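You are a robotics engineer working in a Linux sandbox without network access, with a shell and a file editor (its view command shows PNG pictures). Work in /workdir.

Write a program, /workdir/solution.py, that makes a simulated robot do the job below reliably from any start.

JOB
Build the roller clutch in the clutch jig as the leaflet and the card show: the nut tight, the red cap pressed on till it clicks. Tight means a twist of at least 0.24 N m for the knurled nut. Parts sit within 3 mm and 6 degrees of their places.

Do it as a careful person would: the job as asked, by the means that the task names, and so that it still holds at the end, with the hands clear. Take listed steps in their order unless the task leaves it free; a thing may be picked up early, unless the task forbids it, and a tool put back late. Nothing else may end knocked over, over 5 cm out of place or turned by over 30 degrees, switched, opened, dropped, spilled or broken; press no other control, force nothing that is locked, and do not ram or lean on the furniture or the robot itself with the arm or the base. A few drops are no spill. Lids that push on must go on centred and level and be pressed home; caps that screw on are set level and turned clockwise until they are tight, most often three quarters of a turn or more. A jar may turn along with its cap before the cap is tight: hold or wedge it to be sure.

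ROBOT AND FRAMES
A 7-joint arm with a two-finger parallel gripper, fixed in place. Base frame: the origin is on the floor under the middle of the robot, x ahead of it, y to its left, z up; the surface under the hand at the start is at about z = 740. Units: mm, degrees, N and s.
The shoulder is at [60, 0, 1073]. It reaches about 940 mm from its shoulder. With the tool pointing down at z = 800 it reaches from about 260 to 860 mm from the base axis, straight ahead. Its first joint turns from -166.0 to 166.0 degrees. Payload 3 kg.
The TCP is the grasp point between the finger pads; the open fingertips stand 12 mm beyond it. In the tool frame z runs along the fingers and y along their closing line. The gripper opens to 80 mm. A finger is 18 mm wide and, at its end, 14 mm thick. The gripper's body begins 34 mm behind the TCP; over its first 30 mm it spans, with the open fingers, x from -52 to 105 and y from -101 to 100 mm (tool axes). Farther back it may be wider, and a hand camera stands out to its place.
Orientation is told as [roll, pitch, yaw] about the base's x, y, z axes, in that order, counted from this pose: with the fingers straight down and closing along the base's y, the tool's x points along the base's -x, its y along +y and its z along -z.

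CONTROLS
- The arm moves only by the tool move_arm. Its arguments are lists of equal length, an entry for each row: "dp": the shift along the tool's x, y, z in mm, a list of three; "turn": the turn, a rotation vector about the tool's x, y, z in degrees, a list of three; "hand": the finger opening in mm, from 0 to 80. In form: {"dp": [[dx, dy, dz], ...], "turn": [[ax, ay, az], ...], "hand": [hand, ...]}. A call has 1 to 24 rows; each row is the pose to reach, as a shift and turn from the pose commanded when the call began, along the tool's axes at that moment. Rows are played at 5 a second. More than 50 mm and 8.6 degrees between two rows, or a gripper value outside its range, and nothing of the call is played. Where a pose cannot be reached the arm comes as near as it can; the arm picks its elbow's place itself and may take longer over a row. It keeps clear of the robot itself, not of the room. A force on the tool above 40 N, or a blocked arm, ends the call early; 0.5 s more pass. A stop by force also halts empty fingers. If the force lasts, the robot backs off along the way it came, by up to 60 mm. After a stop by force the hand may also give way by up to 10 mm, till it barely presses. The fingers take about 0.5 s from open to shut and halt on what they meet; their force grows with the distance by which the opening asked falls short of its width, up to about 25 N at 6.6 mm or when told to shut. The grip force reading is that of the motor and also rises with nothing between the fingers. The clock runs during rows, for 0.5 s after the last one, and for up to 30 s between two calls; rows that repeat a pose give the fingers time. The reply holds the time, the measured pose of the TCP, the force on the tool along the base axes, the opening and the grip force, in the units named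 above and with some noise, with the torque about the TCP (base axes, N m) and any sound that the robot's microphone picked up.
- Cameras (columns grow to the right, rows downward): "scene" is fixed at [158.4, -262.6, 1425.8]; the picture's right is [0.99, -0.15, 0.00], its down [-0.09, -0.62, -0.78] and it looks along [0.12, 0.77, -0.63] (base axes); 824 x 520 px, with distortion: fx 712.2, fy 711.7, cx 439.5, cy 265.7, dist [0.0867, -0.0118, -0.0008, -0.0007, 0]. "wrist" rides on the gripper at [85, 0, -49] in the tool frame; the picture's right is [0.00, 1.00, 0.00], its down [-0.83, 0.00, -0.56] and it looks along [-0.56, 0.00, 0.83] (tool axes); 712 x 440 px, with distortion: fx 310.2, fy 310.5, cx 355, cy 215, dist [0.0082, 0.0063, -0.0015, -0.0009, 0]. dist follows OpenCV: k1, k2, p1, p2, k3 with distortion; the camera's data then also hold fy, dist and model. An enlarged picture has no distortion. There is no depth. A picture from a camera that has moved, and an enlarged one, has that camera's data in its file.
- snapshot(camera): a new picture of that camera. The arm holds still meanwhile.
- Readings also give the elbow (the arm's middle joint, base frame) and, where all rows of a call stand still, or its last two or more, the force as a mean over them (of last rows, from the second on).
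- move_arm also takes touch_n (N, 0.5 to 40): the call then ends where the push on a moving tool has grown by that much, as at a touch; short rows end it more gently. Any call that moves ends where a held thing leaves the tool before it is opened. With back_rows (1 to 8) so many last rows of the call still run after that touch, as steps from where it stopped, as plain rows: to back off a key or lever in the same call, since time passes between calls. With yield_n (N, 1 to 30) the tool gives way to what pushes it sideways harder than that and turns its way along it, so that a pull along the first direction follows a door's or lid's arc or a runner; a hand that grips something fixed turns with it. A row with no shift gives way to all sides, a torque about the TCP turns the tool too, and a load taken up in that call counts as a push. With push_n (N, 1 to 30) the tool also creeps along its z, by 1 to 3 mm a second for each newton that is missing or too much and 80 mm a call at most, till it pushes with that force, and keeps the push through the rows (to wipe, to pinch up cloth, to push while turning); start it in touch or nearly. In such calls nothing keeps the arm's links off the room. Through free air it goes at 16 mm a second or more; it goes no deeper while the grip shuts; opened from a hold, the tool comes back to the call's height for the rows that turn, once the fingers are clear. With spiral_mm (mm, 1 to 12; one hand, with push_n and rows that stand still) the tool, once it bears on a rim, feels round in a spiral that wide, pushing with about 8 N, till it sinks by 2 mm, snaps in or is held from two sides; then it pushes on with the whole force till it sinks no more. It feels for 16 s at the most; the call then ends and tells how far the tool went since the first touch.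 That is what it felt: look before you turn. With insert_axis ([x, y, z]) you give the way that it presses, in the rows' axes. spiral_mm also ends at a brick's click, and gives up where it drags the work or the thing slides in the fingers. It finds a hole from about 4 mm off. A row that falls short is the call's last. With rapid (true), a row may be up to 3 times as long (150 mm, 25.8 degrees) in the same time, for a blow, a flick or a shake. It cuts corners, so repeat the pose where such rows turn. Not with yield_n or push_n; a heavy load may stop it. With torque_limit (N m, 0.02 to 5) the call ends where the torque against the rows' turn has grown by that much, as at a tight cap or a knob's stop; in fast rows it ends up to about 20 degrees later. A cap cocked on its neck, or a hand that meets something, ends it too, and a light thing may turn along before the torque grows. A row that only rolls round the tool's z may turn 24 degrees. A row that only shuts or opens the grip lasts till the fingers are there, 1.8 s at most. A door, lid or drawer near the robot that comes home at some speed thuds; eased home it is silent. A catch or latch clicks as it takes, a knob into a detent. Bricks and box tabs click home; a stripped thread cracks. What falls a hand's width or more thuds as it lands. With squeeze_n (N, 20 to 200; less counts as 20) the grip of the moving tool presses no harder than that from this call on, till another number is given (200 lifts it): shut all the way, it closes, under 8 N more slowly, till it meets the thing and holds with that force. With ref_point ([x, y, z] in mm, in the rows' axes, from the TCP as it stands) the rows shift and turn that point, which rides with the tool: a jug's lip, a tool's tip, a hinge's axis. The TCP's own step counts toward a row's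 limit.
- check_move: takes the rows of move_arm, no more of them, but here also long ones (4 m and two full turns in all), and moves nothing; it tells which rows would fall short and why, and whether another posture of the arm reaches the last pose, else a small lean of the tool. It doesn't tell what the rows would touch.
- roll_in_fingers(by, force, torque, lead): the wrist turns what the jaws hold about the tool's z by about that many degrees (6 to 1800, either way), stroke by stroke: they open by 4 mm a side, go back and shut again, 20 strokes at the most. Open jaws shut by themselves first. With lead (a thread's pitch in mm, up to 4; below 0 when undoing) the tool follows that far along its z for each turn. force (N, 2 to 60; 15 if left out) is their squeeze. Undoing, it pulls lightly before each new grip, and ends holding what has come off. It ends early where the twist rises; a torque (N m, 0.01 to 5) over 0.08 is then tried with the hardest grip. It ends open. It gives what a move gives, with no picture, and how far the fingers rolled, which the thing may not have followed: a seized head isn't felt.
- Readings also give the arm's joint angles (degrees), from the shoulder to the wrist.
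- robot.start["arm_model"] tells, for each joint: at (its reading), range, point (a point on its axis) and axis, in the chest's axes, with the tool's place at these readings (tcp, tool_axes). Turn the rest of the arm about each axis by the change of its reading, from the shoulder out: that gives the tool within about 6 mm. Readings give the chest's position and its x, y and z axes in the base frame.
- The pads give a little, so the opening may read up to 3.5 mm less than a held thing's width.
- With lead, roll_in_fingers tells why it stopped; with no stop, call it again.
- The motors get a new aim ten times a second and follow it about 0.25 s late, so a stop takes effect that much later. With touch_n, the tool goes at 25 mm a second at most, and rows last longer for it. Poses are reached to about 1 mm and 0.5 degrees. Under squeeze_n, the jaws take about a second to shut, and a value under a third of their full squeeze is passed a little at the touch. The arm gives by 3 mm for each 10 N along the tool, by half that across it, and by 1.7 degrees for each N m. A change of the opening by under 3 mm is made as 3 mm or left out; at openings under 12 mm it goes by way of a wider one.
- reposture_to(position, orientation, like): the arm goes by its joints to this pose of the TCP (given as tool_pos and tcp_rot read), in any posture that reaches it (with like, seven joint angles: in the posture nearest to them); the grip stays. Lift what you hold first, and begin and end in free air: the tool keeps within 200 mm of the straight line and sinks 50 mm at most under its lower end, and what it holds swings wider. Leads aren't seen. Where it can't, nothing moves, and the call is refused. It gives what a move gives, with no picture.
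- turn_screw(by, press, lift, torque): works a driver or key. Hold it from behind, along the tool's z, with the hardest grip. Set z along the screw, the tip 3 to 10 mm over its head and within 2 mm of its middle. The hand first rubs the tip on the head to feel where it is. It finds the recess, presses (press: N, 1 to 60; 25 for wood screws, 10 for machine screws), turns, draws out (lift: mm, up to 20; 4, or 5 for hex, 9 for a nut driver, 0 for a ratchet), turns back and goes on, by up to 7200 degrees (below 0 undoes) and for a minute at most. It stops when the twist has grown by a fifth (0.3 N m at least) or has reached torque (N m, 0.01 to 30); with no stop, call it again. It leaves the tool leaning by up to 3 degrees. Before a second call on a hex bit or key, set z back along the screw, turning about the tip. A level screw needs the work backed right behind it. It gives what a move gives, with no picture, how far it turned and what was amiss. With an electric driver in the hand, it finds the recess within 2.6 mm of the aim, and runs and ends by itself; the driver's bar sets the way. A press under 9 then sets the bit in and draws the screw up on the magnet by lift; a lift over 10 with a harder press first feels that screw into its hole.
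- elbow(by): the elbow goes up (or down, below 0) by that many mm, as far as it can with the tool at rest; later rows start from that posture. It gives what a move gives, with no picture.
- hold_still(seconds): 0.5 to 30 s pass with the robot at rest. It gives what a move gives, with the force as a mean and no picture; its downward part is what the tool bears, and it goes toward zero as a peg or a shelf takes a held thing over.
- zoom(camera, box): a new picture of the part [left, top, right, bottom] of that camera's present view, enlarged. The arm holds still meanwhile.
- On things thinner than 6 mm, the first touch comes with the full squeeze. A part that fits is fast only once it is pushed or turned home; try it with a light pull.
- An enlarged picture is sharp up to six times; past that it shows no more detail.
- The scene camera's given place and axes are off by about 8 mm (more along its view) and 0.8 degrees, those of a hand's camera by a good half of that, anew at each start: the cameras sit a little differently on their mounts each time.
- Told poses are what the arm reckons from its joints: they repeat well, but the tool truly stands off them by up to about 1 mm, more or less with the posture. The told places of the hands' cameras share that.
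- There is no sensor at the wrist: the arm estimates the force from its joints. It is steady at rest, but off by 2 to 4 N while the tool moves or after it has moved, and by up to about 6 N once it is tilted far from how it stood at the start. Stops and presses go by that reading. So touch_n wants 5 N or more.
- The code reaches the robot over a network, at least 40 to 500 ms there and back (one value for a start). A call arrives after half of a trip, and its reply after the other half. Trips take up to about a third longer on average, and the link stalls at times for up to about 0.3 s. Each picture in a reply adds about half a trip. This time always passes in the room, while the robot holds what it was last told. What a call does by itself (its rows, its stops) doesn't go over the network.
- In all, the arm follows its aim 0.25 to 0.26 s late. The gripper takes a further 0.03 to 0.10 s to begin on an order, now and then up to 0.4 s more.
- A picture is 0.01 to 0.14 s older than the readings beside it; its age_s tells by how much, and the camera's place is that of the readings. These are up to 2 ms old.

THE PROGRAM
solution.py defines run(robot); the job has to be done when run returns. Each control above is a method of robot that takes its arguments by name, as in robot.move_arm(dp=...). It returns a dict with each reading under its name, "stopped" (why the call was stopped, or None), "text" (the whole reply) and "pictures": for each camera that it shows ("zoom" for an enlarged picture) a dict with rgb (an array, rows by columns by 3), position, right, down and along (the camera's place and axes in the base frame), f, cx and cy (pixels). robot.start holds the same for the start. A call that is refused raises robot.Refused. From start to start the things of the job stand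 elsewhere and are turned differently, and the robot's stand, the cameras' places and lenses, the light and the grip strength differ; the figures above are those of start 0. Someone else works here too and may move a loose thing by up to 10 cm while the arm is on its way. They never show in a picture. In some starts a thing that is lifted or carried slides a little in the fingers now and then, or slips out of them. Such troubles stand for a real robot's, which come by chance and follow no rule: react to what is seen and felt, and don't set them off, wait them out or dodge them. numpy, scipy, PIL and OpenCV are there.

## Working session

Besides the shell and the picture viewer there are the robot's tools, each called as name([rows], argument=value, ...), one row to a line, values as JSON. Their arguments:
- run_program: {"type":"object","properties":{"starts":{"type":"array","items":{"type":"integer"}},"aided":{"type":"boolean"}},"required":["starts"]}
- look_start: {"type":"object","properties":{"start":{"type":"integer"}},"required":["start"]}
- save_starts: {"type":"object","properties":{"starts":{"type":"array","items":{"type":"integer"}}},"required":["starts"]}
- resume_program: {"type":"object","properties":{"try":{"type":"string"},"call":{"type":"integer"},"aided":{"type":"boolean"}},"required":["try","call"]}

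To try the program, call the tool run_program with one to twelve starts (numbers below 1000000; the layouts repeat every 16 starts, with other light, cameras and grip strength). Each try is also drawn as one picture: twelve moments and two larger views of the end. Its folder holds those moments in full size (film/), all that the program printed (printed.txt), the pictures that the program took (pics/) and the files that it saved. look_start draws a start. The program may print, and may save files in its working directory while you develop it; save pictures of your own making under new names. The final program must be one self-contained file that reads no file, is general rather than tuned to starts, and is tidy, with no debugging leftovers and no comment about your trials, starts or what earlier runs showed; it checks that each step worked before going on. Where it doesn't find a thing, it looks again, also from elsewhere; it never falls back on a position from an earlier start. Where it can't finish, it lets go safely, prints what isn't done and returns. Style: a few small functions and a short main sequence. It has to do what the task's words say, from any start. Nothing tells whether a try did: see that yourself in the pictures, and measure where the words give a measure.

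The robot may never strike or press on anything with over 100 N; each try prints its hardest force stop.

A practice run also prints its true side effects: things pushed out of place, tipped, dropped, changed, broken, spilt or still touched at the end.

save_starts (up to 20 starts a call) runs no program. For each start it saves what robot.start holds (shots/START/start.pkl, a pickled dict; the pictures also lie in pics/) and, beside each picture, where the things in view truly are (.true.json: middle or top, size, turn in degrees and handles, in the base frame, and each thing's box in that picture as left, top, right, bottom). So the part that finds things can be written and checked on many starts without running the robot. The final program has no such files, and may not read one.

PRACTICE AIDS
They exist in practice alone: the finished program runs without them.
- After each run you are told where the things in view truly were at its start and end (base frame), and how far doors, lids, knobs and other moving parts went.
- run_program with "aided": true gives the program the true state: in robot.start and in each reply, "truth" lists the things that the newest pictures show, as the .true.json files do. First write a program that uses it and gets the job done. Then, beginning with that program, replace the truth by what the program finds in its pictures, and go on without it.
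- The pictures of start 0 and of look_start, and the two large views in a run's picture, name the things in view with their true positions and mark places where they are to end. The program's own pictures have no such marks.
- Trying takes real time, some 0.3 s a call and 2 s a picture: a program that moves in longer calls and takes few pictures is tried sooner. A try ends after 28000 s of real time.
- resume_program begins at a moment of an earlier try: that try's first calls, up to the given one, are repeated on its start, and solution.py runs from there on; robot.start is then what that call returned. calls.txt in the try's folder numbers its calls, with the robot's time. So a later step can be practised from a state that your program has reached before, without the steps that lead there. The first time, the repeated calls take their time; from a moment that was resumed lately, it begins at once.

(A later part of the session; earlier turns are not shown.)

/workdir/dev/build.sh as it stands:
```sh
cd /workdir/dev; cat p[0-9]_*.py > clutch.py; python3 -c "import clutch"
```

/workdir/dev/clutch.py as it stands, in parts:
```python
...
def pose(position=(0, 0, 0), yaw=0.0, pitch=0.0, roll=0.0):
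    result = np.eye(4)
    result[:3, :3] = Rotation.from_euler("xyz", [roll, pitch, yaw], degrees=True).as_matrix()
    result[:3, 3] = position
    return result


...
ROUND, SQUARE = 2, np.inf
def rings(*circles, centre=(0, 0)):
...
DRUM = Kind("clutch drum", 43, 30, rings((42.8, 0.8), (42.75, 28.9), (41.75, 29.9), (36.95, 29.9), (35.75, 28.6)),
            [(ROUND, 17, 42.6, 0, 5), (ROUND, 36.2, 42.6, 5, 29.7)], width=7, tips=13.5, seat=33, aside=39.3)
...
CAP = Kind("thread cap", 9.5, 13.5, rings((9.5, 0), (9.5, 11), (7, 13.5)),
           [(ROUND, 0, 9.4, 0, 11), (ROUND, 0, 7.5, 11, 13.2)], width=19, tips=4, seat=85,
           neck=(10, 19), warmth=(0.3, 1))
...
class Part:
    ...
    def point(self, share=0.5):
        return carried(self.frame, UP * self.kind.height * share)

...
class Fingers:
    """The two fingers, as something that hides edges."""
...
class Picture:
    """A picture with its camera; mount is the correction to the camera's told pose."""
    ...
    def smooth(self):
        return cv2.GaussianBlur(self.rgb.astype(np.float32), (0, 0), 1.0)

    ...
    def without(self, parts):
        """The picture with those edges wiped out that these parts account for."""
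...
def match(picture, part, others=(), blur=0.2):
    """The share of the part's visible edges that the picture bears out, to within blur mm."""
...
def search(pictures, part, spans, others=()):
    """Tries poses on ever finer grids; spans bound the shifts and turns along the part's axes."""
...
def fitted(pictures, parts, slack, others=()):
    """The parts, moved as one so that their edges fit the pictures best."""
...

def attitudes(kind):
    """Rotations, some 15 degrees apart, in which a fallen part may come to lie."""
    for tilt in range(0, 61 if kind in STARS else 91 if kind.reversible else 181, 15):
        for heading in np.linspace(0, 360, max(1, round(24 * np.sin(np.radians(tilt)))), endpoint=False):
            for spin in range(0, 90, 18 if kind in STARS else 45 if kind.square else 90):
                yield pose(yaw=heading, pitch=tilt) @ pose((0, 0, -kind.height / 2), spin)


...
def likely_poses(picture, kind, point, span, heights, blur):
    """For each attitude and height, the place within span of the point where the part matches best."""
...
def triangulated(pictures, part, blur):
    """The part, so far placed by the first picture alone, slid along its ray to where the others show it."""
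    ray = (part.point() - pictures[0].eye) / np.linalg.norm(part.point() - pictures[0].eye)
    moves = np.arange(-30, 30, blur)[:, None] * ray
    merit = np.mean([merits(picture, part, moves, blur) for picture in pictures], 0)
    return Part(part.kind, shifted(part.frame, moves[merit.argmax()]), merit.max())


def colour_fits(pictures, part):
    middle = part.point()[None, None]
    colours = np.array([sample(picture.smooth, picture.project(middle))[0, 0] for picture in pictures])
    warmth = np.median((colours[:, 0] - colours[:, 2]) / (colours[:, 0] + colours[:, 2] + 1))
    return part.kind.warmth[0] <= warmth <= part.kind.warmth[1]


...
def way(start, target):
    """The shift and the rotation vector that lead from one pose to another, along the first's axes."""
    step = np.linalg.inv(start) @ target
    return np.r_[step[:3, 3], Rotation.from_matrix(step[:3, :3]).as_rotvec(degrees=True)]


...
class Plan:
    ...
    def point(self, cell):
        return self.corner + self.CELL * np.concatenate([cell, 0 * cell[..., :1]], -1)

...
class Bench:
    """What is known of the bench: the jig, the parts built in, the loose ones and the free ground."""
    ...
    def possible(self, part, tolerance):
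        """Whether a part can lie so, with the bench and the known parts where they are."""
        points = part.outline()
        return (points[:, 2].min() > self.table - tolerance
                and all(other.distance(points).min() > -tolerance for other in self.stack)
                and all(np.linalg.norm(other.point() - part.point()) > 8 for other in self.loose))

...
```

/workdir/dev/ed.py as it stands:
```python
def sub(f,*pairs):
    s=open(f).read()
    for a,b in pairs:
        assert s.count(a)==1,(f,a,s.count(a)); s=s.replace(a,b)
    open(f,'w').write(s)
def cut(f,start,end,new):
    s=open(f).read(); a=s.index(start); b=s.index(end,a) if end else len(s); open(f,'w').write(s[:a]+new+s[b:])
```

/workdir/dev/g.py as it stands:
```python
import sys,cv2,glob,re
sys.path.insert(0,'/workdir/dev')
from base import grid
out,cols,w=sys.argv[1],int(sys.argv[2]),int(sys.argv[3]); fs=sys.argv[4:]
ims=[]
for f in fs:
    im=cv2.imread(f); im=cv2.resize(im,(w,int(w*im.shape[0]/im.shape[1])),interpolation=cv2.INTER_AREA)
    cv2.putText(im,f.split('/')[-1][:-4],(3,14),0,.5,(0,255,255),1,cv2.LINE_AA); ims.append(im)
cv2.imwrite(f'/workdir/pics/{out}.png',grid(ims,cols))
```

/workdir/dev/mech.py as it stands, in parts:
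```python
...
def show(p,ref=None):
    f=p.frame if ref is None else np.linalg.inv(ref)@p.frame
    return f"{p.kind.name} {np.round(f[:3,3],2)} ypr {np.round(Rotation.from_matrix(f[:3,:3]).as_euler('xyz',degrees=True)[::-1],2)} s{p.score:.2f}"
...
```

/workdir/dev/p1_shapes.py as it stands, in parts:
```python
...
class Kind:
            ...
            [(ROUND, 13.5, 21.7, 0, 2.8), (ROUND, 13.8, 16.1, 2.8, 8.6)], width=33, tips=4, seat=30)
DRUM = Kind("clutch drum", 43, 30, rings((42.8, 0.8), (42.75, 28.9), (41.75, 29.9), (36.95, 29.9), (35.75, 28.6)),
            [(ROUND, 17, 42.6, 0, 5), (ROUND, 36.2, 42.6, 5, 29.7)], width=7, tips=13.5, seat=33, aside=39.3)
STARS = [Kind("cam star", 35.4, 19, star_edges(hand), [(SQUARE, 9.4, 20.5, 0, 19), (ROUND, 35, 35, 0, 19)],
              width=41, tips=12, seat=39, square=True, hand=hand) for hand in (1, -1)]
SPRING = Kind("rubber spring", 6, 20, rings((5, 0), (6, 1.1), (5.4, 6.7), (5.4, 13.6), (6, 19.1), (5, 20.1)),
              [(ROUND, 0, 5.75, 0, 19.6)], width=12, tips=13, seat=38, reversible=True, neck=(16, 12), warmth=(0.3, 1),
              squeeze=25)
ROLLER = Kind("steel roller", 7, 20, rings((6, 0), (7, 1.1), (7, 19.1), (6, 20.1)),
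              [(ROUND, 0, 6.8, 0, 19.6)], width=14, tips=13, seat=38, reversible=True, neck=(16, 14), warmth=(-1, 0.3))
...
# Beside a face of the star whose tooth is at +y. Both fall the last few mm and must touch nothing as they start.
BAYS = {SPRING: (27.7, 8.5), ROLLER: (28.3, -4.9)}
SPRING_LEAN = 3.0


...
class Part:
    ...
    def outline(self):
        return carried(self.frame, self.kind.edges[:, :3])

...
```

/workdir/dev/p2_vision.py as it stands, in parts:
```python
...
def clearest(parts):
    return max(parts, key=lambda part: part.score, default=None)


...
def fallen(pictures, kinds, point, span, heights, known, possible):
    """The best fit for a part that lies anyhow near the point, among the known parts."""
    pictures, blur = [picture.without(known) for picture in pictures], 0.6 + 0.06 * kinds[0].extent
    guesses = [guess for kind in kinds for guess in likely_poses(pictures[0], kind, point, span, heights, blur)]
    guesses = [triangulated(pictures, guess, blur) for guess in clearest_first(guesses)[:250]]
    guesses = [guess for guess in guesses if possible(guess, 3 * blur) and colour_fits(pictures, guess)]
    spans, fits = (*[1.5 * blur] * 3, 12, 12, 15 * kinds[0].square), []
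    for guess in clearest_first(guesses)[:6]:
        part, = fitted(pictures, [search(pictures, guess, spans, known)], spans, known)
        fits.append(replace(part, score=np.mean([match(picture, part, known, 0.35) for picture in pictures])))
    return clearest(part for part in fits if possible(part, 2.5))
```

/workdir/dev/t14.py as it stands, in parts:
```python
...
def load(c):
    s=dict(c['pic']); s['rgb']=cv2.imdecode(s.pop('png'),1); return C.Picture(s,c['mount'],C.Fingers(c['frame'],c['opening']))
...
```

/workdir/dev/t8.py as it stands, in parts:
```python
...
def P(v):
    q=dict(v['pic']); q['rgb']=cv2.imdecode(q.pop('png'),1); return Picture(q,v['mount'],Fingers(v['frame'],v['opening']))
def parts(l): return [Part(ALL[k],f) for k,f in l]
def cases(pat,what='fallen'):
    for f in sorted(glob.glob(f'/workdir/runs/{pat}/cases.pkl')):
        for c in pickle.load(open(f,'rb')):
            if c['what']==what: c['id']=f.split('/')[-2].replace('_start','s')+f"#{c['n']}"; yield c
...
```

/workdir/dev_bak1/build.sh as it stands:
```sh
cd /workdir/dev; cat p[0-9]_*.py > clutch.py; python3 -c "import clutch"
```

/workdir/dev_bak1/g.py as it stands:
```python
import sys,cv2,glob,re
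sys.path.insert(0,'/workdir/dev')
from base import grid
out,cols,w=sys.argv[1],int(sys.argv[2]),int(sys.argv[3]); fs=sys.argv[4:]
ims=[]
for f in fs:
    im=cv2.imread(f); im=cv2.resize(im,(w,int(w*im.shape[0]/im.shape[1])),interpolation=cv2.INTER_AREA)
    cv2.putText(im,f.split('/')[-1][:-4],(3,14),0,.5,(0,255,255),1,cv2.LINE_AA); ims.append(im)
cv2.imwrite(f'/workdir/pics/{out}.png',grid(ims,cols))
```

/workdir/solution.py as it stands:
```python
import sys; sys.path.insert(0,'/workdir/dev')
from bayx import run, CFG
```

```bash
cd /workdir; cat dev/t10.py; python3 - <<'E'
import glob,pickle,collections
import sys; sys.path.insert(0,'dev')
c=collections.Counter()
for f in sorted(glob.glob('runs/*/cases.pkl')):
    try: C=pickle.load(open(f,'rb'))
    except Exception as e: continue
    n=[x for x in C if x['what']=='fallen']
    if n: print(f,[x['kinds'][0] for x in n])
E
ls runs/039_start12/pics | tail -22 | grep png; nproc
```

```text
from t8 import *
from multiprocessing import Pool
cv2.setNumThreads(1)
def one(c):
    t0=time.time(); pics=[P(v) for v in c['views']]; known=parts(c['stack']+c['loose']); t=near_truth(c)
    b=Bench.__new__(Bench); b.stack,b.loose=parts(c['stack']),parts(c['loose']); b.table=b.stack[0].frame[2,3]
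    p=fallen(pics,[ALL[k] for k in c['kinds']],c['point'],c['span'],c['heights'],known,b.possible)
    if p is None: return f"{c['id'][3:]} {'MISS' if t else '-'}"
    T=[t for t in c['truth'] if 'centre' in t]; n=min(T,key=lambda t:np.linalg.norm(t['centre']-p.point())) if T else dict(centre=[0,0,0],name='-',tilt=0)
    d=np.linalg.norm(n['centre']-p.point()); ok=t is not None and np.linalg.norm(t['centre']-p.point())<2.5 and abs(min(t['tilt'],180-t['tilt'] if p.kind.reversible else 999)-p.tilt)<8
    return f"{c['id'][3:]} {p.kind.name[-4:]} {int(c['span'])} T{t and t['tilt']} {'ok' if ok else 'BAD' if t else 'none'} {p.score:.2f}"+('' if ok else f" t{p.tilt:.0f} ({n['name'][-4:]} {d:.0f})")+f" {time.time()-t0:.0f}s"
if __name__=='__main__':
    cs=[c for c in cases(sys.argv[1]) if len(sys.argv)<3 or eval(sys.argv[2])]
    with Pool(2) as pool: print(' | '.join(pool.map(one,cs,1)))
runs/024_start10/cases.pkl [2, 3, 4, 6, 6, 6, 6, 6, 6, 6, 6, 6, 6, 6, 6, 6, 6, 6, 6, 6, 6, 6, 6, 6, 6, 6, 6, 6, 6, 6, 6, 6, 6, 6, 6, 6, 6, 6, 6, 6, 6]
runs/024_start11/cases.pkl [3, 3, 4, 6, 6, 6, 6, 6, 6, 6, 6, 6, 6, 6, 6, 6]
runs/024_start13/cases.pkl [2, 3, 4, 4, 6, 6, 6, 6, 6, 6, 6, 6, 6, 6, 6, 6, 6, 6, 6, 6, 6, 6, 6, 6, 6, 6, 6, 6, 7, 7, 7, 7, 7, 7, 7, 7, 7, 7, 7, 7, 7, 7, 7, 7, 7, 7, 7, 7, 7, 7, 7, 7]
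runs/025_start10/cases.pkl [1, 6, 6, 6, 6, 6, 6, 6, 6, 6, 6, 6, 6, 6, 6, 6, 6, 6, 6, 6]
runs/025_start11/cases.pkl [6, 6, 6, 6, 6, 6, 6, 6, 6, 7, 9, 9, 10]
runs/025_start12/cases.pkl [1, 6, 6, 6, 7, 7, 7, 7, 7, 7, 7, 7, 7, 7, 7]
runs/025_start13/cases.pkl [1, 4, 4, 4, 4]
runs/025_start14/cases.pkl [6, 6, 6, 6, 7, 7, 7, 7, 7, 7, 7, 7, 7, 7, 7, 7, 7, 7]
runs/025_start15/cases.pkl [6, 6, 7, 7, 7]
runs/026_start10/cases.pkl [7, 7, 9, 10, 10, 10, 10, 10, 10, 10]
runs/026_start11/cases.pkl [3, 6, 7, 10, 10]
runs/026_start12/cases.pkl [6, 6, 6, 7, 7, 7]
runs/026_start13/cases.pkl [3, 3, 3, 6, 6, 6, 8, 8, 8, 8]
runs/026_start14/cases.pkl [7, 8, 9]
runs/026_start5/cases.pkl [1, 1, 1, 1, 1, 1, 1, 1, 1, 1, 1, 1, 1, 1, 1, 1, 1, 1]
runs/027_start25/cases.pkl [1]
runs/027_start26/cases.pkl [10]
runs/027_start32/cases.pkl [6]
runs/028_start11/cases.pkl [7, 7]
runs/028_start13/cases.pkl [1, 4]
runs/028_start32/cases.pkl [9]
runs/034_start58/cases.pkl [9]
runs/034_start60/cases.pkl [2]
runs/034_start62/cases.pkl [9, 9]
runs/034_start63/cases.pkl [6, 6, 7, 7]
runs/034_start65/cases.pkl [7]
runs/034_start66/cases.pkl [4]
runs/034_start67/cases.pkl [9]
runs/034_start68/cases.pkl [6, 6, 7, 7]
runs/034_start69/cases.pkl [1, 1, 1, 1, 1, 1, 1, 1, 6, 6, 6, 6, 6, 7, 7]
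runs/035_start72/cases.pkl [6, 6]
runs/035_start74/cases.pkl [6, 6, 6, 6]
runs/035_start76/cases.pkl [2, 3]
runs/035_start77/cases.pkl [3]
runs/035_start78/cases.pkl [3, 6, 6, 6]
runs/035_start81/cases.pkl [8]
104_zoom.png
108_wrist.png
109_zoom.png
110_zoom.png
111_zoom.png
112_zoom.png
113_zoom.png
118_zoom.png
155_zoom.png
162_zoom.png
166_zoom.png
2
```

```bash
cd /workdir/dev; cat t8.py; grep JIG ../runs/039_start12/log.txt; cat ../runs/039_start12/pics/155_zoom.json | head -c 600; grep -n "def overlay" -A14 mech.py
```

```text
import pickle,sys,glob,time
from clutch import *
import clutch as C, base
from mech import show
np.set_printoptions(linewidth=200,suppress=True,precision=1)
ALL=[JIG,*KINDS]
def P(v):
    q=dict(v['pic']); q['rgb']=cv2.imdecode(q.pop('png'),1); return Picture(q,v['mount'],Fingers(v['frame'],v['opening']))
def parts(l): return [Part(ALL[k],f) for k,f in l]
def cases(pat,what='fallen'):
    for f in sorted(glob.glob(f'/workdir/runs/{pat}/cases.pkl')):
        for c in pickle.load(open(f,'rb')):
            if c['what']==what: c['id']=f.split('/')[-2].replace('_start','s')+f"#{c['n']}"; yield c
def near_truth(c):
    T=[t for t in c['truth'] if 'centre' in t and np.hypot(*(np.array(t['centre'][:2])-c['point'][:2]))<c['span']+3 and t['name']==ALL[c['kinds'][0]].name]
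    known=parts(c['stack']+c['loose'])
    T=[t for t in T if all(np.linalg.norm(p.point()-t['centre'])>6 for p in known if p.kind.name==t['name'])]
    return T[0] if T else None
def draw(pic,ps,w=400):
    im=pic.rgb.copy()
    for p in ps:
        for u in drawn(pic,p.frame,visible_edges(pic,p))[0]: cv2.circle(im,(int(round(u[0]*8)),int(round(u[1]*8))),10,(255,0,255),-1,cv2.LINE_AA,3)
    return cv2.resize(im[...,::-1],(w,int(w*440/712)),interpolation=cv2.INTER_AREA)
if __name__=='__main__':
    for c in cases('024*'):
        t=near_truth(c); print(c['id'],ALL[c['kinds'][0]].name[-6:],int(c['span']),t and (t['tilt']),end=' | ')
JIG clutch jig [372.88 549.19 741.16] ypr [-44.77  -0.     0.  ] s0.00 [-1.5   4.08 -0.81 -0.23  0.35  0.03]
{"position": [348.8, 722.3, 993.4], "right": [0.1349, -0.9908, -0.0025], "down": [-0.9752, -0.1333, 0.1767], "along": [-0.1754, -0.0214, -0.9843], "f": 508.2, "cx": 356.1, "cy": 347.4, "age_s": 0.039}4:def overlay(pic,parts,name):
5-    im=pic.rgb.copy()
6-    for p in parts:
7-        for u in drawn(pic,p.frame,visible_edges(pic,p,[q for q in parts if q is not p]))[0]:
8-            cv2.circle(im,(int(round(u[0]*8)),int(round(u[1]*8))),8,(255,0,255),-1,cv2.LINE_AA,3)
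9-    cv2.imwrite(name+'.png',im[...,::-1])
10-def show(p,ref=None):
11-    f=p.frame if ref is None else np.linalg.inv(ref)@p.frame
12-    return f"{p.kind.name} {np.round(f[:3,3],2)} ypr {np.round(Rotation.from_matrix(f[:3,:3]).as_euler('xyz',degrees=True)[::-1],2)} s{p.score:.2f}"
13-class M:
14-    def __init__(s,robot,ck=None):
15-        s.spy=Spy(robot); 
16-        if ck:
17-            st=pickle.load(open(ck,'rb')); s.spy.n=st['n']; s.spy.start=dict(robot.start,pictures={'wrist':st['lens']},**{k:v for k,v in st['last'].items() if k not in robot.start and k!='pictures'}); s.spy.last=s.spy.start
18-        s.arm=Arm(s.spy)
```

```bash
cd /workdir/dev; cat > t15.py <<'E'
from t8 import *
import json
mount=np.array([-1.5,4.08,-0.81,-0.23,0.35,0.03])
def L(n):
    d=json.load(open(f'../runs/039_start12/pics/{n}.json')); d['rgb']=cv2.imread(f'../runs/039_start12/pics/{n}.png')[...,::-1]
    return Picture(d,mount,Fingers(pose((0,0,5000)),80))
pics=[L(n) for n in ('155_zoom','162_zoom','166_zoom')]
if __name__=='__main__':
    p=Part(DRUM,pose((403.2,751.6,741.4))); p,=fitted(pics,[p],(2,2,2,0,0,0)); print(show(p),[match(q,p,(),0.35) for q in pics])
    for z in (0,0.5,1,4,4.5,5,5.5):
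        row=[]
        for r in np.arange(15.5,19.1,.25):
            k=replace(DRUM,edges=rings((r,z)),solids=[(ROUND,18.5,42.6,0,4.5),DRUM.solids[1]]); row.append(np.mean([match(q,Part(k,p.frame),(),0.2) for q in pics]))
        print(z,np.round(100*np.array(row)).astype(int))
    for z in (4,4.5,5,5.5):
        row=[]
        for r in np.arange(35,37.1,.25):
            k=replace(DRUM,edges=rings((r,z)),solids=[(ROUND,18.5,42.6,0,3.5),(ROUND,36.6,42.6,5,29.7)]); row.append(np.mean([match(q,Part(k,p.frame),(),0.2) for q in pics]))
        print(z,np.round(100*np.array(row)).astype(int))
E
python3 t15.py
```

```text
clutch drum [403.4 751.4 741.2] ypr [-0. -0.  0.] s0.00 [0.6363455095703309, 0.7122958396242194, 0.7749229831512143]
0 [42 43 44 47 49 51 51 49 48 52 56 61 65 73  0]
0.5 [42 42 44 46 49 52 53 53 53 54 58 64 66 74  0]
1 [40 41 43 45 48 52 56 58 60 60 61 65 67 73  0]
4 [28 30 35 43 56 70 82 88 87 77 61 44 29 19 13]
4.5 [29 32 36 44 55 69 81 87 85 76 61 43 27 17 10]
5 [31 33 38 45 55 67 77 83 82 73 59 42 27 16  9]
5.5 [33 35 40 47 55 64 71 77 77 69 56 41 27 16  9]
4 [27 26 28 33 37 39 36 32 29]
4.5 [26 27 31 35 38 37 34 29 26]
5 [26 29 33 37 37 35 31 27  6]
5.5 [27 30 34 37 36 33 29 28  8]
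```

```bash
cd /workdir/dev; time python3 t10.py '0*' "c['kinds'][0] in (2,3,8,10)" > /tmp/before.txt; cat /tmp/before.txt; grep -n "clearest_first" p*.py
```

```text
s10#85 bush 25 T0 ok 0.92 8s | s10#134 drum 41 T0 ok 0.75 9s | s11#109 drum 41 T8 ok 0.70 9s | s11#133 drum 41 T0 ok 0.75 6s | s13#91 bush 25 T0 ok 0.79 8s | s13#137 drum 41 T0 ok 0.76 6s | s11#808  cap 18 T180 ok 0.93 6s | s10#429  cap 18 T90 BAD 0.58 t151 ( cap 3) 7s | s10#457  cap 18 T90 BAD 0.43 t4 ( cap 1) 5s | s10#467  cap 55 T90 BAD 0.31 t5 ( cap 2) 7s | s10#477  cap 8 T90 BAD 0.39 t20 ( cap 2) 5s | s10#492  cap 65 TNone none 0.08 t120 ( nut 30) 20s | s10#510  cap 18 T90 BAD 0.42 t174 ( cap 4) 6s | s10#537  cap 18 T0 ok 0.90 6s | s11#111 drum 41 T0 ok 0.74 4s | s11#428  cap 18 T180 ok 0.96 6s | s11#460  cap 18 T180 ok 0.82 6s | s13#113 drum 41 T0 ok 0.77 4s | s13#144 drum 55 T9 ok 0.63 10s | s13#172 drum 41 T0 ok 0.78 5s | s13#455 over 35 T13 ok 0.66 7s | s13#477 over 35 T10 ok 0.68 8s | s13#506 over 35 T10 ok 0.68 7s | s13#532 over 35 T0 ok 0.76 4s | s14#307 over 35 T0 ok 0.63 4s | s26#363  cap 18 T0 ok 0.87 5s | s60#88 bush 25 T0 ok 0.90 7s | s76#89 bush 25 T0 ok 0.87 7s | s76#167 drum 55 T0 ok 0.73 6s | s77#115 drum 41 T0 ok 0.71 7s | s78#102 drum 41 T0 ok 0.76 6s | s81#282 over 35 T0 ok 0.74 4s
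p2_vision.py:222:def clearest_first(parts):
p2_vision.py:273:    guesses = [triangulated(pictures, guess, blur) for guess in clearest_first(guesses)[:250]]
p2_vision.py:276:    for guess in clearest_first(guesses)[:6]:
real	1m50.007s
user	3m34.031s
sys	0m1.704s
```

```bash
cd /workdir/dev; python3 - <<'E'
from ed import *
sub('p1_shapes.py',
('''DRUM = Kind("clutch drum", 43, 30, rings((42.8, 0.8), (42.75, 28.9), (41.75, 29.9), (36.95, 29.9), (35.75, 28.6)),
            [(ROUND, 17, 42.6, 0, 5), (ROUND, 36.2, 42.6, 5, 29.7)], width=7, tips=13.5, seat=33, aside=39.3)''',
'''DRUM = Kind("clutch drum", 43, 30,
            rings((42.8, 0.8), (42.75, 28.9), (41.75, 29.9), (36.95, 29.9), (35.75, 28.6), (17.3, 4.3), (17.3, 0.5)),
            [(ROUND, 17.3, 42.6, 0, 4.4), (ROUND, 36.2, 42.6, 4, 29.7)], width=7, tips=13.5, seat=33, aside=39.3)'''),
('''BAYS = {SPRING: (27.7, 8.5), ROLLER: (28.3, -4.9)}
SPRING_LEAN = 3.0
''','''BAYS = {SPRING: (27.7, 8.8), ROLLER: (28.3, -4.9)}
SPRING_LEAN = 4.0                                       # how far a spring leans from its tooth as it is let go
'''))
sub('p2_vision.py',
('''def clearest_first(parts):
    return sorted(parts, key=lambda part: -part.score)
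''','''def likeliest_first(parts):
    """A part that is upside down shows few edges, which are soon matched, so such a fit counts less."""
    return sorted(parts, key=lambda part: part.score * (0.15 * (part.tilt > 135) - 1))
'''),
('clearest_first(guesses)[:250]','likeliest_first(guesses)[:250]'),
('clearest_first(guesses)[:6]','likeliest_first(guesses)[:6]'),
('    return clearest(part for part in fits if possible(part, 2.5))','    return next((part for part in likeliest_first(fits) if possible(part, 2.5)), None)'))
E
sh build.sh; cat >> t15.py <<'E'
E
cat > t16.py <<'E'
from t15 import *
print(show(fallen(pics,[DRUM],np.array([359.23,724.51,756.16]),55,np.array([0.]),[],lambda p,t:p.outline()[:,2].min()>741.2-t)))
E
python3 t16.py; python3 t10.py '0*' "c['kinds'][0] in (2,3,8,10)"
```

```text
clutch drum [403.6 751.8 741. ] ypr [-60.    0.6   0.7] s0.73
s10#85 bush 25 T0 ok 0.92 7s | s10#134 drum 41 T0 ok 0.75 7s | s11#109 drum 41 T8 ok 0.71 9s | s11#133 drum 41 T0 ok 0.74 5s | s13#91 bush 25 T0 ok 0.79 8s | s13#137 drum 41 T0 ok 0.76 6s | s11#808  cap 18 T180 ok 0.93 5s | s10#429  cap 18 T90 BAD 0.53 t150 ( cap 2) 5s | s10#457  cap 18 T90 BAD 0.43 t4 ( cap 1) 6s | s10#467  cap 55 T90 BAD 0.31 t5 ( cap 2) 8s | s10#477  cap 8 T90 BAD 0.39 t20 ( cap 2) 5s | s10#492  cap 65 TNone none 0.08 t120 ( nut 30) 27s | s10#510  cap 18 T90 ok 0.69 6s | s10#537  cap 18 T0 ok 0.90 5s | s11#111 drum 41 T0 ok 0.74 6s | s11#428  cap 18 T180 ok 0.96 5s | s11#460  cap 18 T180 ok 0.82 6s | s13#113 drum 41 T0 ok 0.76 6s | s13#144 drum 55 T9 ok 0.57 11s | s13#172 drum 41 T0 ok 0.77 9s | s13#455 over 35 T13 ok 0.66 8s | s13#477 over 35 T10 ok 0.68 8s | s13#506 over 35 T10 ok 0.68 8s | s13#532 over 35 T0 ok 0.76 5s | s14#307 over 35 T0 ok 0.63 5s | s26#363  cap 18 T0 ok 0.87 6s | s60#88 bush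 25 T0 ok 0.90 8s | s76#89 bush 25 T0 ok 0.87 8s | s76#167 drum 55 T0 ok 0.73 8s | s77#115 drum 41 T0 ok 0.72 7s | s78#102 drum 41 T0 ok 0.76 8s | s81#282 over 35 T0 ok 0.74 6s
```

```bash
cd /workdir; python3 dev/g.py a 3 440 runs/026_start10/o_0429_loc*.png runs/026_start10/o_0457_loc*.png; python3 - <<'E'
import sys; sys.path.insert(0,'dev')
from t8 import *
for c in cases('026_start10'):
    if c['kinds'][0]==10: print(c['id'],[t for t in c['truth'] if t['name']=='thread cap'])
E
```

```text
026s10#429 [{'name': 'thread cap', 'centre': [447.0, 623.0, 749.0], 'size': [19.0, 19.0, 14.0], 'yaw': -45.0, 'tilt': 90, 'foot_top_z': [736.0, 762.0]}]
026s10#457 [{'name': 'thread cap', 'centre': [327.0, 354.0, 749.0], 'size': [19.0, 19.0, 14.0], 'yaw': 142.0, 'tilt': 90, 'foot_top_z': [736.0, 762.0]}]
026s10#467 [{'name': 'thread cap', 'centre': [327.0, 354.0, 749.0], 'size': [19.0, 19.0, 14.0], 'yaw': 142.0, 'tilt': 90, 'foot_top_z': [736.0, 762.0]}]
026s10#477 [{'name': 'thread cap', 'centre': [327.0, 354.0, 749.0], 'size': [19.0, 19.0, 14.0], 'yaw': 142.0, 'tilt': 90, 'foot_top_z': [736.0, 762.0]}]
026s10#492 [{'name': 'thread cap', 'centre': [327.0, 354.0, 749.0], 'size': [19.0, 19.0, 14.0], 'yaw': 142.0, 'tilt': 90, 'foot_top_z': [736.0, 762.0]}]
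026s10#510 [{'name': 'thread cap', 'centre': [327.0, 354.0, 749.0], 'size': [19.0, 19.0, 14.0], 'yaw': 142.0, 'tilt': 90, 'foot_top_z': [736.0, 762.0]}]
026s10#537 [{'name': 'thread cap', 'centre': [329.0, 357.0, 747.0], 'size': [19.0, 19.0, 14.0], 'yaw': -8.0, 'tilt': 0, 'foot_top_z': [740.0, 753.0]}]
```

View /workdir/pics/a.png

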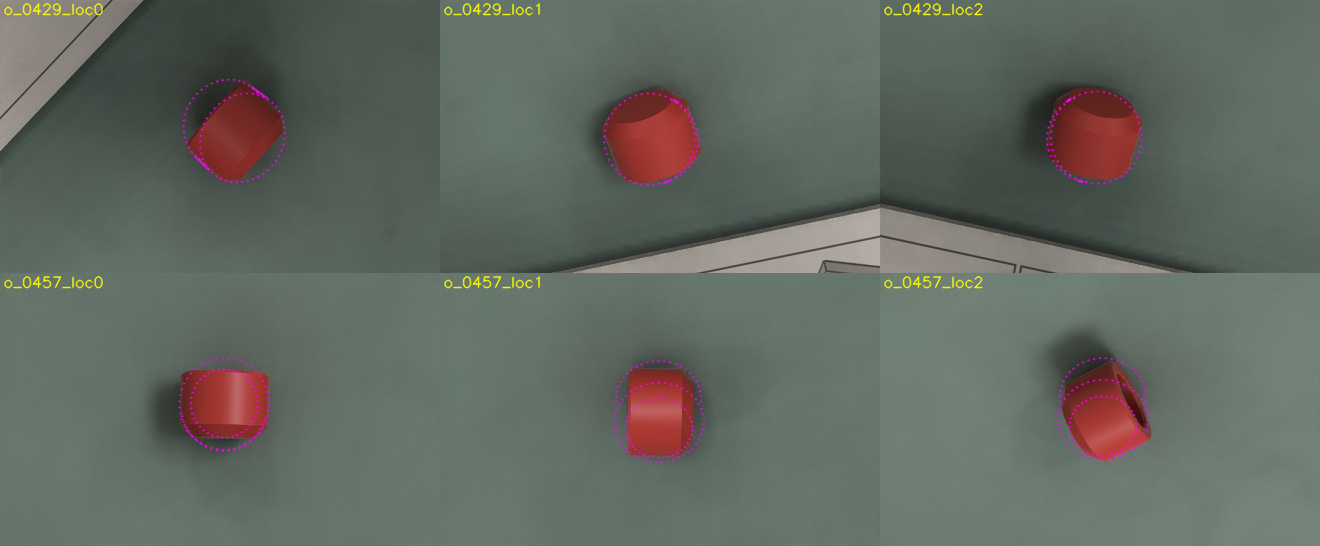

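```bash
cd /workdir/dev; cat > t17.py <<'E'
from t8 import *
for c in cases('026_start10'):
    if c['kinds'][0]!=10 or c['n'] not in (429,457,477): continue
    pics=[P(v) for v in c['views']]; known=parts(c['stack']+c['loose'])
    b=Bench.__new__(Bench); b.stack,b.loose=parts(c['stack']),parts(c['loose']); b.table=b.stack[0].frame[2,3]
    pictures,blur=[p.without(known) for p in pics],0.6+0.06*CAP.extent
    g=[x for x in likely_poses(pictures[0],CAP,c['point'],c['span'],c['heights'],blur)]
    print(c['id'],len(g),[(round(x.tilt),round(x.score,2)) for x in likeliest_first(g)[:12]])
    g=[triangulated(pictures,x,blur) for x in likeliest_first(g)[:250]]
    print([(round(x.tilt),round(x.score,2),int(b.possible(x,3*blur)),int(colour_fits(pictures,x))) for x in likeliest_first(g)[:25]])
    L=[x for x in likeliest_first(g) if abs(x.tilt-90)<20][:4]
    for x in L:
        spans=(*[1.5*blur]*3,12,12,0); p,=fitted(pictures,[search(pictures,x,spans,known)],spans,known)
        print('  lying',round(x.score,2),likeliest_first(g).index(x),show(p),np.round([match(q,p,known,0.35) for q in pictures],2))
E
python3 t17.py | sed 's/np.float32//g; s/np.float64//g'
```

```text
026s10#429 184 [(0, (0.74)), (105, (0.72)), (180, (0.83)), (105, (0.71)), (15, (0.7)), (15, (0.69)), (165, (0.8)), (165, (0.79)), (30, (0.67)), (30, (0.67)), (15, (0.66)), (15, (0.66))]
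[(135, (0.8), 1, 1), (135, (0.77), 1, 1), (135, (0.77), 1, 1), (0, (0.77), 1, 1), (15, (0.76), 1, 1), (165, (0.89), 1, 1), (15, (0.74), 1, 1), (105, (0.74), 1, 1), (150, (0.86), 1, 1), (165, (0.85), 1, 1), (30, (0.72), 1, 1), (15, (0.72), 1, 1), (135, (0.72), 1, 1), (135, (0.72), 1, 1), (150, (0.84), 1, 1), (135, (0.71), 1, 1), (90, (0.71), 1, 1), (180, (0.84), 1, 1), (165, (0.83), 1, 1), (150, (0.83), 1, 1), (120, (0.7), 1, 1), (30, (0.7), 1, 1), (15, (0.69), 1, 1), (15, (0.68), 1, 1), (30, (0.68), 1, 1)]
  lying 0.74 7 thread cap [443.7 620.4 750.7] ypr [-129.1   85.8 -174.5] s0.00 [0.5 0.7 0.7]
  lying 0.71 16 thread cap [443.7 620.4 750.7] ypr [-135.    85.7  179.9] s0.00 [0.5 0.7 0.7]
  lying 0.67 28 thread cap [451.8 628.7 750.4] ypr [ 45.2  89.9 179.8] s0.00 [0.7 0.8 0.8]
  lying 0.66 34 thread cap [443.7 620.4 750.7] ypr [-172.2   84.3  142.6] s0.00 [0.5 0.7 0.7]
026s10#457 184 [(135, (0.82)), (15, (0.8)), (0, (0.78)), (135, (0.77)), (135, (0.77)), (15, (0.77)), (30, (0.77)), (30, (0.76)), (15, (0.75)), (120, (0.73)), (45, (0.73)), (15, (0.73))]
[(135, (0.8), 0, 1), (15, (0.79), 1, 1), (0, (0.79), 1, 1), (15, (0.77), 1, 1), (15, (0.77), 1, 1), (135, (0.75), 0, 1), (15, (0.75), 1, 1), (135, (0.74), 0, 1), (30, (0.73), 0, 1), (30, (0.73), 0, 1), (165, (0.84), 0, 1), (15, (0.72), 1, 1), (165, (0.84), 0, 1), (30, (0.71), 0, 1), (135, (0.7), 1, 1), (150, (0.83), 0, 1), (15, (0.7), 1, 1), (45, (0.7), 0, 1), (30, (0.7), 0, 1), (120, (0.69), 0, 1), (135, (0.69), 1, 1), (45, (0.69), 0, 1), (150, (0.81), 0, 1), (165, (0.79), 0, 1), (120, (0.67), 0, 1)]
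  lying 0.62 50 thread cap [329.1 354.2 743.9] ypr [ 148.6   36.5 -178.7] s0.00 [0.5 0.4 0.4]
  lying 0.62 51 thread cap [322.5 349.8 750.5] ypr [-144.8   89.1  164.3] s0.00 [0.7 0.7 0.8]
  lying 0.6 63 thread cap [326.8 357.5 753. ] ypr [138.3  39.3 179.9] s0.00 [0.4 0.3 0.3]
  lying 0.59 65 thread cap [329.5 358.3 750.4] ypr [-153.9   89.2  -25.1] s0.00 [0.4 0.5 0.6]
026s10#477 184 [(135, (0.82)), (0, (0.8)), (15, (0.79)), (30, (0.78)), (135, (0.77)), (15, (0.75)), (30, (0.75)), (15, (0.74)), (15, (0.73)), (120, (0.73)), (180, (0.85)), (135, (0.72))]
[(0, (0.73), 1, 1), (135, (0.73), 0, 1), (15, (0.72), 1, 1), (15, (0.69), 1, 1), (30, (0.69), 0, 1), (15, (0.69), 1, 1), (30, (0.68), 0, 1), (15, (0.67), 1, 1), (30, (0.67), 0, 1), (15, (0.67), 1, 1), (150, (0.78), 0, 1), (30, (0.66), 0, 1), (45, (0.65), 0, 1), (135, (0.65), 0, 1), (135, (0.65), 0, 1), (165, (0.76), 0, 1), (135, (0.64), 1, 1), (30, (0.64), 0, 1), (30, (0.63), 0, 1), (135, (0.63), 0, 1), (165, (0.74), 0, 1), (165, (0.74), 0, 1), (15, (0.63), 1, 1), (135, (0.62), 0, 1), (135, (0.62), 0, 1)]
  lying 0.59 36 thread cap [326.1 347.8 743.4] ypr [ 27.9  84.4 -26.3] s0.00 [0.4 0.6 0.5]
  lying 0.59 38 thread cap [322.7 349.6 750.5] ypr [-178.9   88.8  129.7] s0.00 [0.7 0.7 0.6]
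  lying 0.59 42 thread cap [325.2 347.4 744.1] ypr [51.2 89.7 -0.2] s0.00 [0.5 0.3 0.5]
  lying 0.54 64 thread cap [333.8 357.8 743.6] ypr [-142.3   89.3  -13.7] s0.00 [0.3 0.4 0.3]
```

```bash
cd /workdir/dev; cp clutch.py /tmp/clutch_a.py; python3 - <<'E'
from ed import *
sub('p2_vision.py',
('''def attitudes(kind):''','''def distinct(parts, count):
    """The first so many of the parts that differ clearly from those before them."""
    kept = []
    for part in parts:
        if len(kept) < count and all(
                part.kind is not other.kind or np.abs(way(other.frame, part.frame)[3:5 + part.kind.square]).max() > 25
                or np.linalg.norm(part.point() - other.point()) > 5 for other in kept):
            kept.append(part)
    return kept


def attitudes(kind):'''),
('likeliest_first(guesses)[:6]','distinct(likeliest_first(guesses), 16)'))
E
python3 - <<'E'
from ed import *
sub('p2_vision.py',
('''        if len(kept) < count and all(
                part.kind is not other.kind or np.abs(way(other.frame, part.frame)[3:5 + part.kind.square]).max() > 25
                or np.linalg.norm(part.point() - other.point()) > 5 for other in kept):
            kept.append(part)
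    return kept
''','''        axes = slice(1 if part.kind.square else 2, 3)
        if all(part.kind is not other.kind or np.linalg.norm(part.point() - other.point()) > 5
               or (part.frame[:3, axes] * other.frame[:3, axes]).sum(0).min() < 0.93 for other in kept):
            kept.append(part)
    return kept[:count]
'''))
E
sh build.sh; time python3 t10.py '0*' "c['kinds'][0] in (10,)"
```

```text
s11#808  cap 18 T180 ok 0.91 12s | s10#429  cap 18 T90 ok 0.75 12s | s10#457  cap 18 T90 ok 0.71 15s | s10#467  cap 55 T90 ok 0.55 11s | s10#477  cap 8 T90 ok 0.70 10s | s10#492  cap 65 TNone none 0.08 t120 ( nut 30) 19s | s10#510  cap 18 T90 ok 0.68 10s | s10#537  cap 18 T0 ok 0.90 11s | s11#428  cap 18 T180 ok 0.96 10s | s11#460  cap 18 T180 ok 0.82 7s | s26#363  cap 18 T0 ok 0.86 9s
real	1m5.827s
user	2m3.344s
sys	0m1.545s
```

```bash
cd /workdir/dev; time python3 t10.py '0[23]*' "c['kinds'][0] not in (10,) and c['id'][:3]>'025'" > /tmp/after.txt; cat /tmp/after.txt | tr '|' '\n' | grep -v " ok " | tr '\n' '|'; echo; grep -o " ok " /tmp/after.txt | wc -l
```

```text
Still running in the background as job /tmp/bash_jobs.1000/0eeeaf9f0835 (pid 9848).
```

```bash
cat /tmp/bash_jobs.1000/0eeeaf9f0835/stdout; cat /tmp/after.txt | tr '|' '\n' | awk '{print $NF}' | tr -d s | sort -n | tail -8 | tr '\n' ' '
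```

```text
 s69#171 haft 65 TNone none 0.21 t146 ( nut 101) 36s | s74#154 ring 55 T82 BAD 0.31 t31 (ring 2) 16s | s74#175 ring 65 T82 BAD 0.35 t40 (ring 1) 19s | s78#212 ring 18 T167 BAD 0.90 t0 (ring 8) 12s |
90
47 47 48 48 48 48 50 51 
```

```bash
cd /workdir/dev; sh build.sh; cp clutch.py ../solution.py; awk 'length>120' clutch.py | wc -l; python3 -m pyflakes clutch.py 2>&1 | head
```

```text
0
python3.13: No module named pyflakes
```

run_program(starts=[82])

```text
start 82: the program ran to its end; ended at 633 s after 352 calls; force stops 0; side effects: none; picture: runs/040_start82/film.png
truly, at the start (base frame, mm): clutch shaft middle [644.0, -71.0, 780.0], turned 18.0 degrees; bronze bush middle [579.0, -310.0, 744.0], turned 37.0 degrees; clutch drum middle [519.0, -174.0, 755.0], turned 79.0 degrees; cam star middle [327.0, -238.0, 750.0], turned -141.0 degrees; rubber spring middle [378.0, -115.0, 750.0], turned 49.0 degrees; steel roller middle [363.0, -399.0, 750.0], turned -160.0 degrees; rubber spring middle [396.0, -156.0, 750.0], turned -32.0 degrees; steel roller middle [376.0, -296.0, 750.0], turned 97.0 degrees; rubber spring middle [213.0, -369.0, 750.0], turned 37.0 degrees; steel roller middle [510.0, -389.0, 750.0], turned 15.0 degrees; rubber spring middle [192.0, -344.0, 750.0], turned 19.0 degrees; steel roller middle [251.0, -443.0, 750.0], turned 50.0 degrees; clutch cover middle [399.0, -537.0, 746.0], turned 141.0 degrees; knurled nut middle [160.0, -377.0, 745.0], turned 130.0 degrees; thread cap middle [423.0, -87.0, 747.0], turned -63.0 degrees
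truly, at the end (base frame, mm): clutch drum middle [444.0, -337.0, 788.0], turned 62.0 degrees; cam star middle [443.0, -337.0, 789.0], turned -137.0 degrees; clutch cover middle [443.0, -338.0, 805.0], turned 155.0 degrees; knurled nut middle [443.0, -337.0, 817.0], turned 145.0 degrees; thread cap middle [443.0, -337.0, 831.0], turned -93.0 degrees; clutch leaflet middle [618.0, -613.0, 873.0], turned -131.0 degrees; clutch card middle [754.0, -274.0, 829.0], turned -167.0 degrees
The clutch is built: the nut is tight and the cap has clicked.
```

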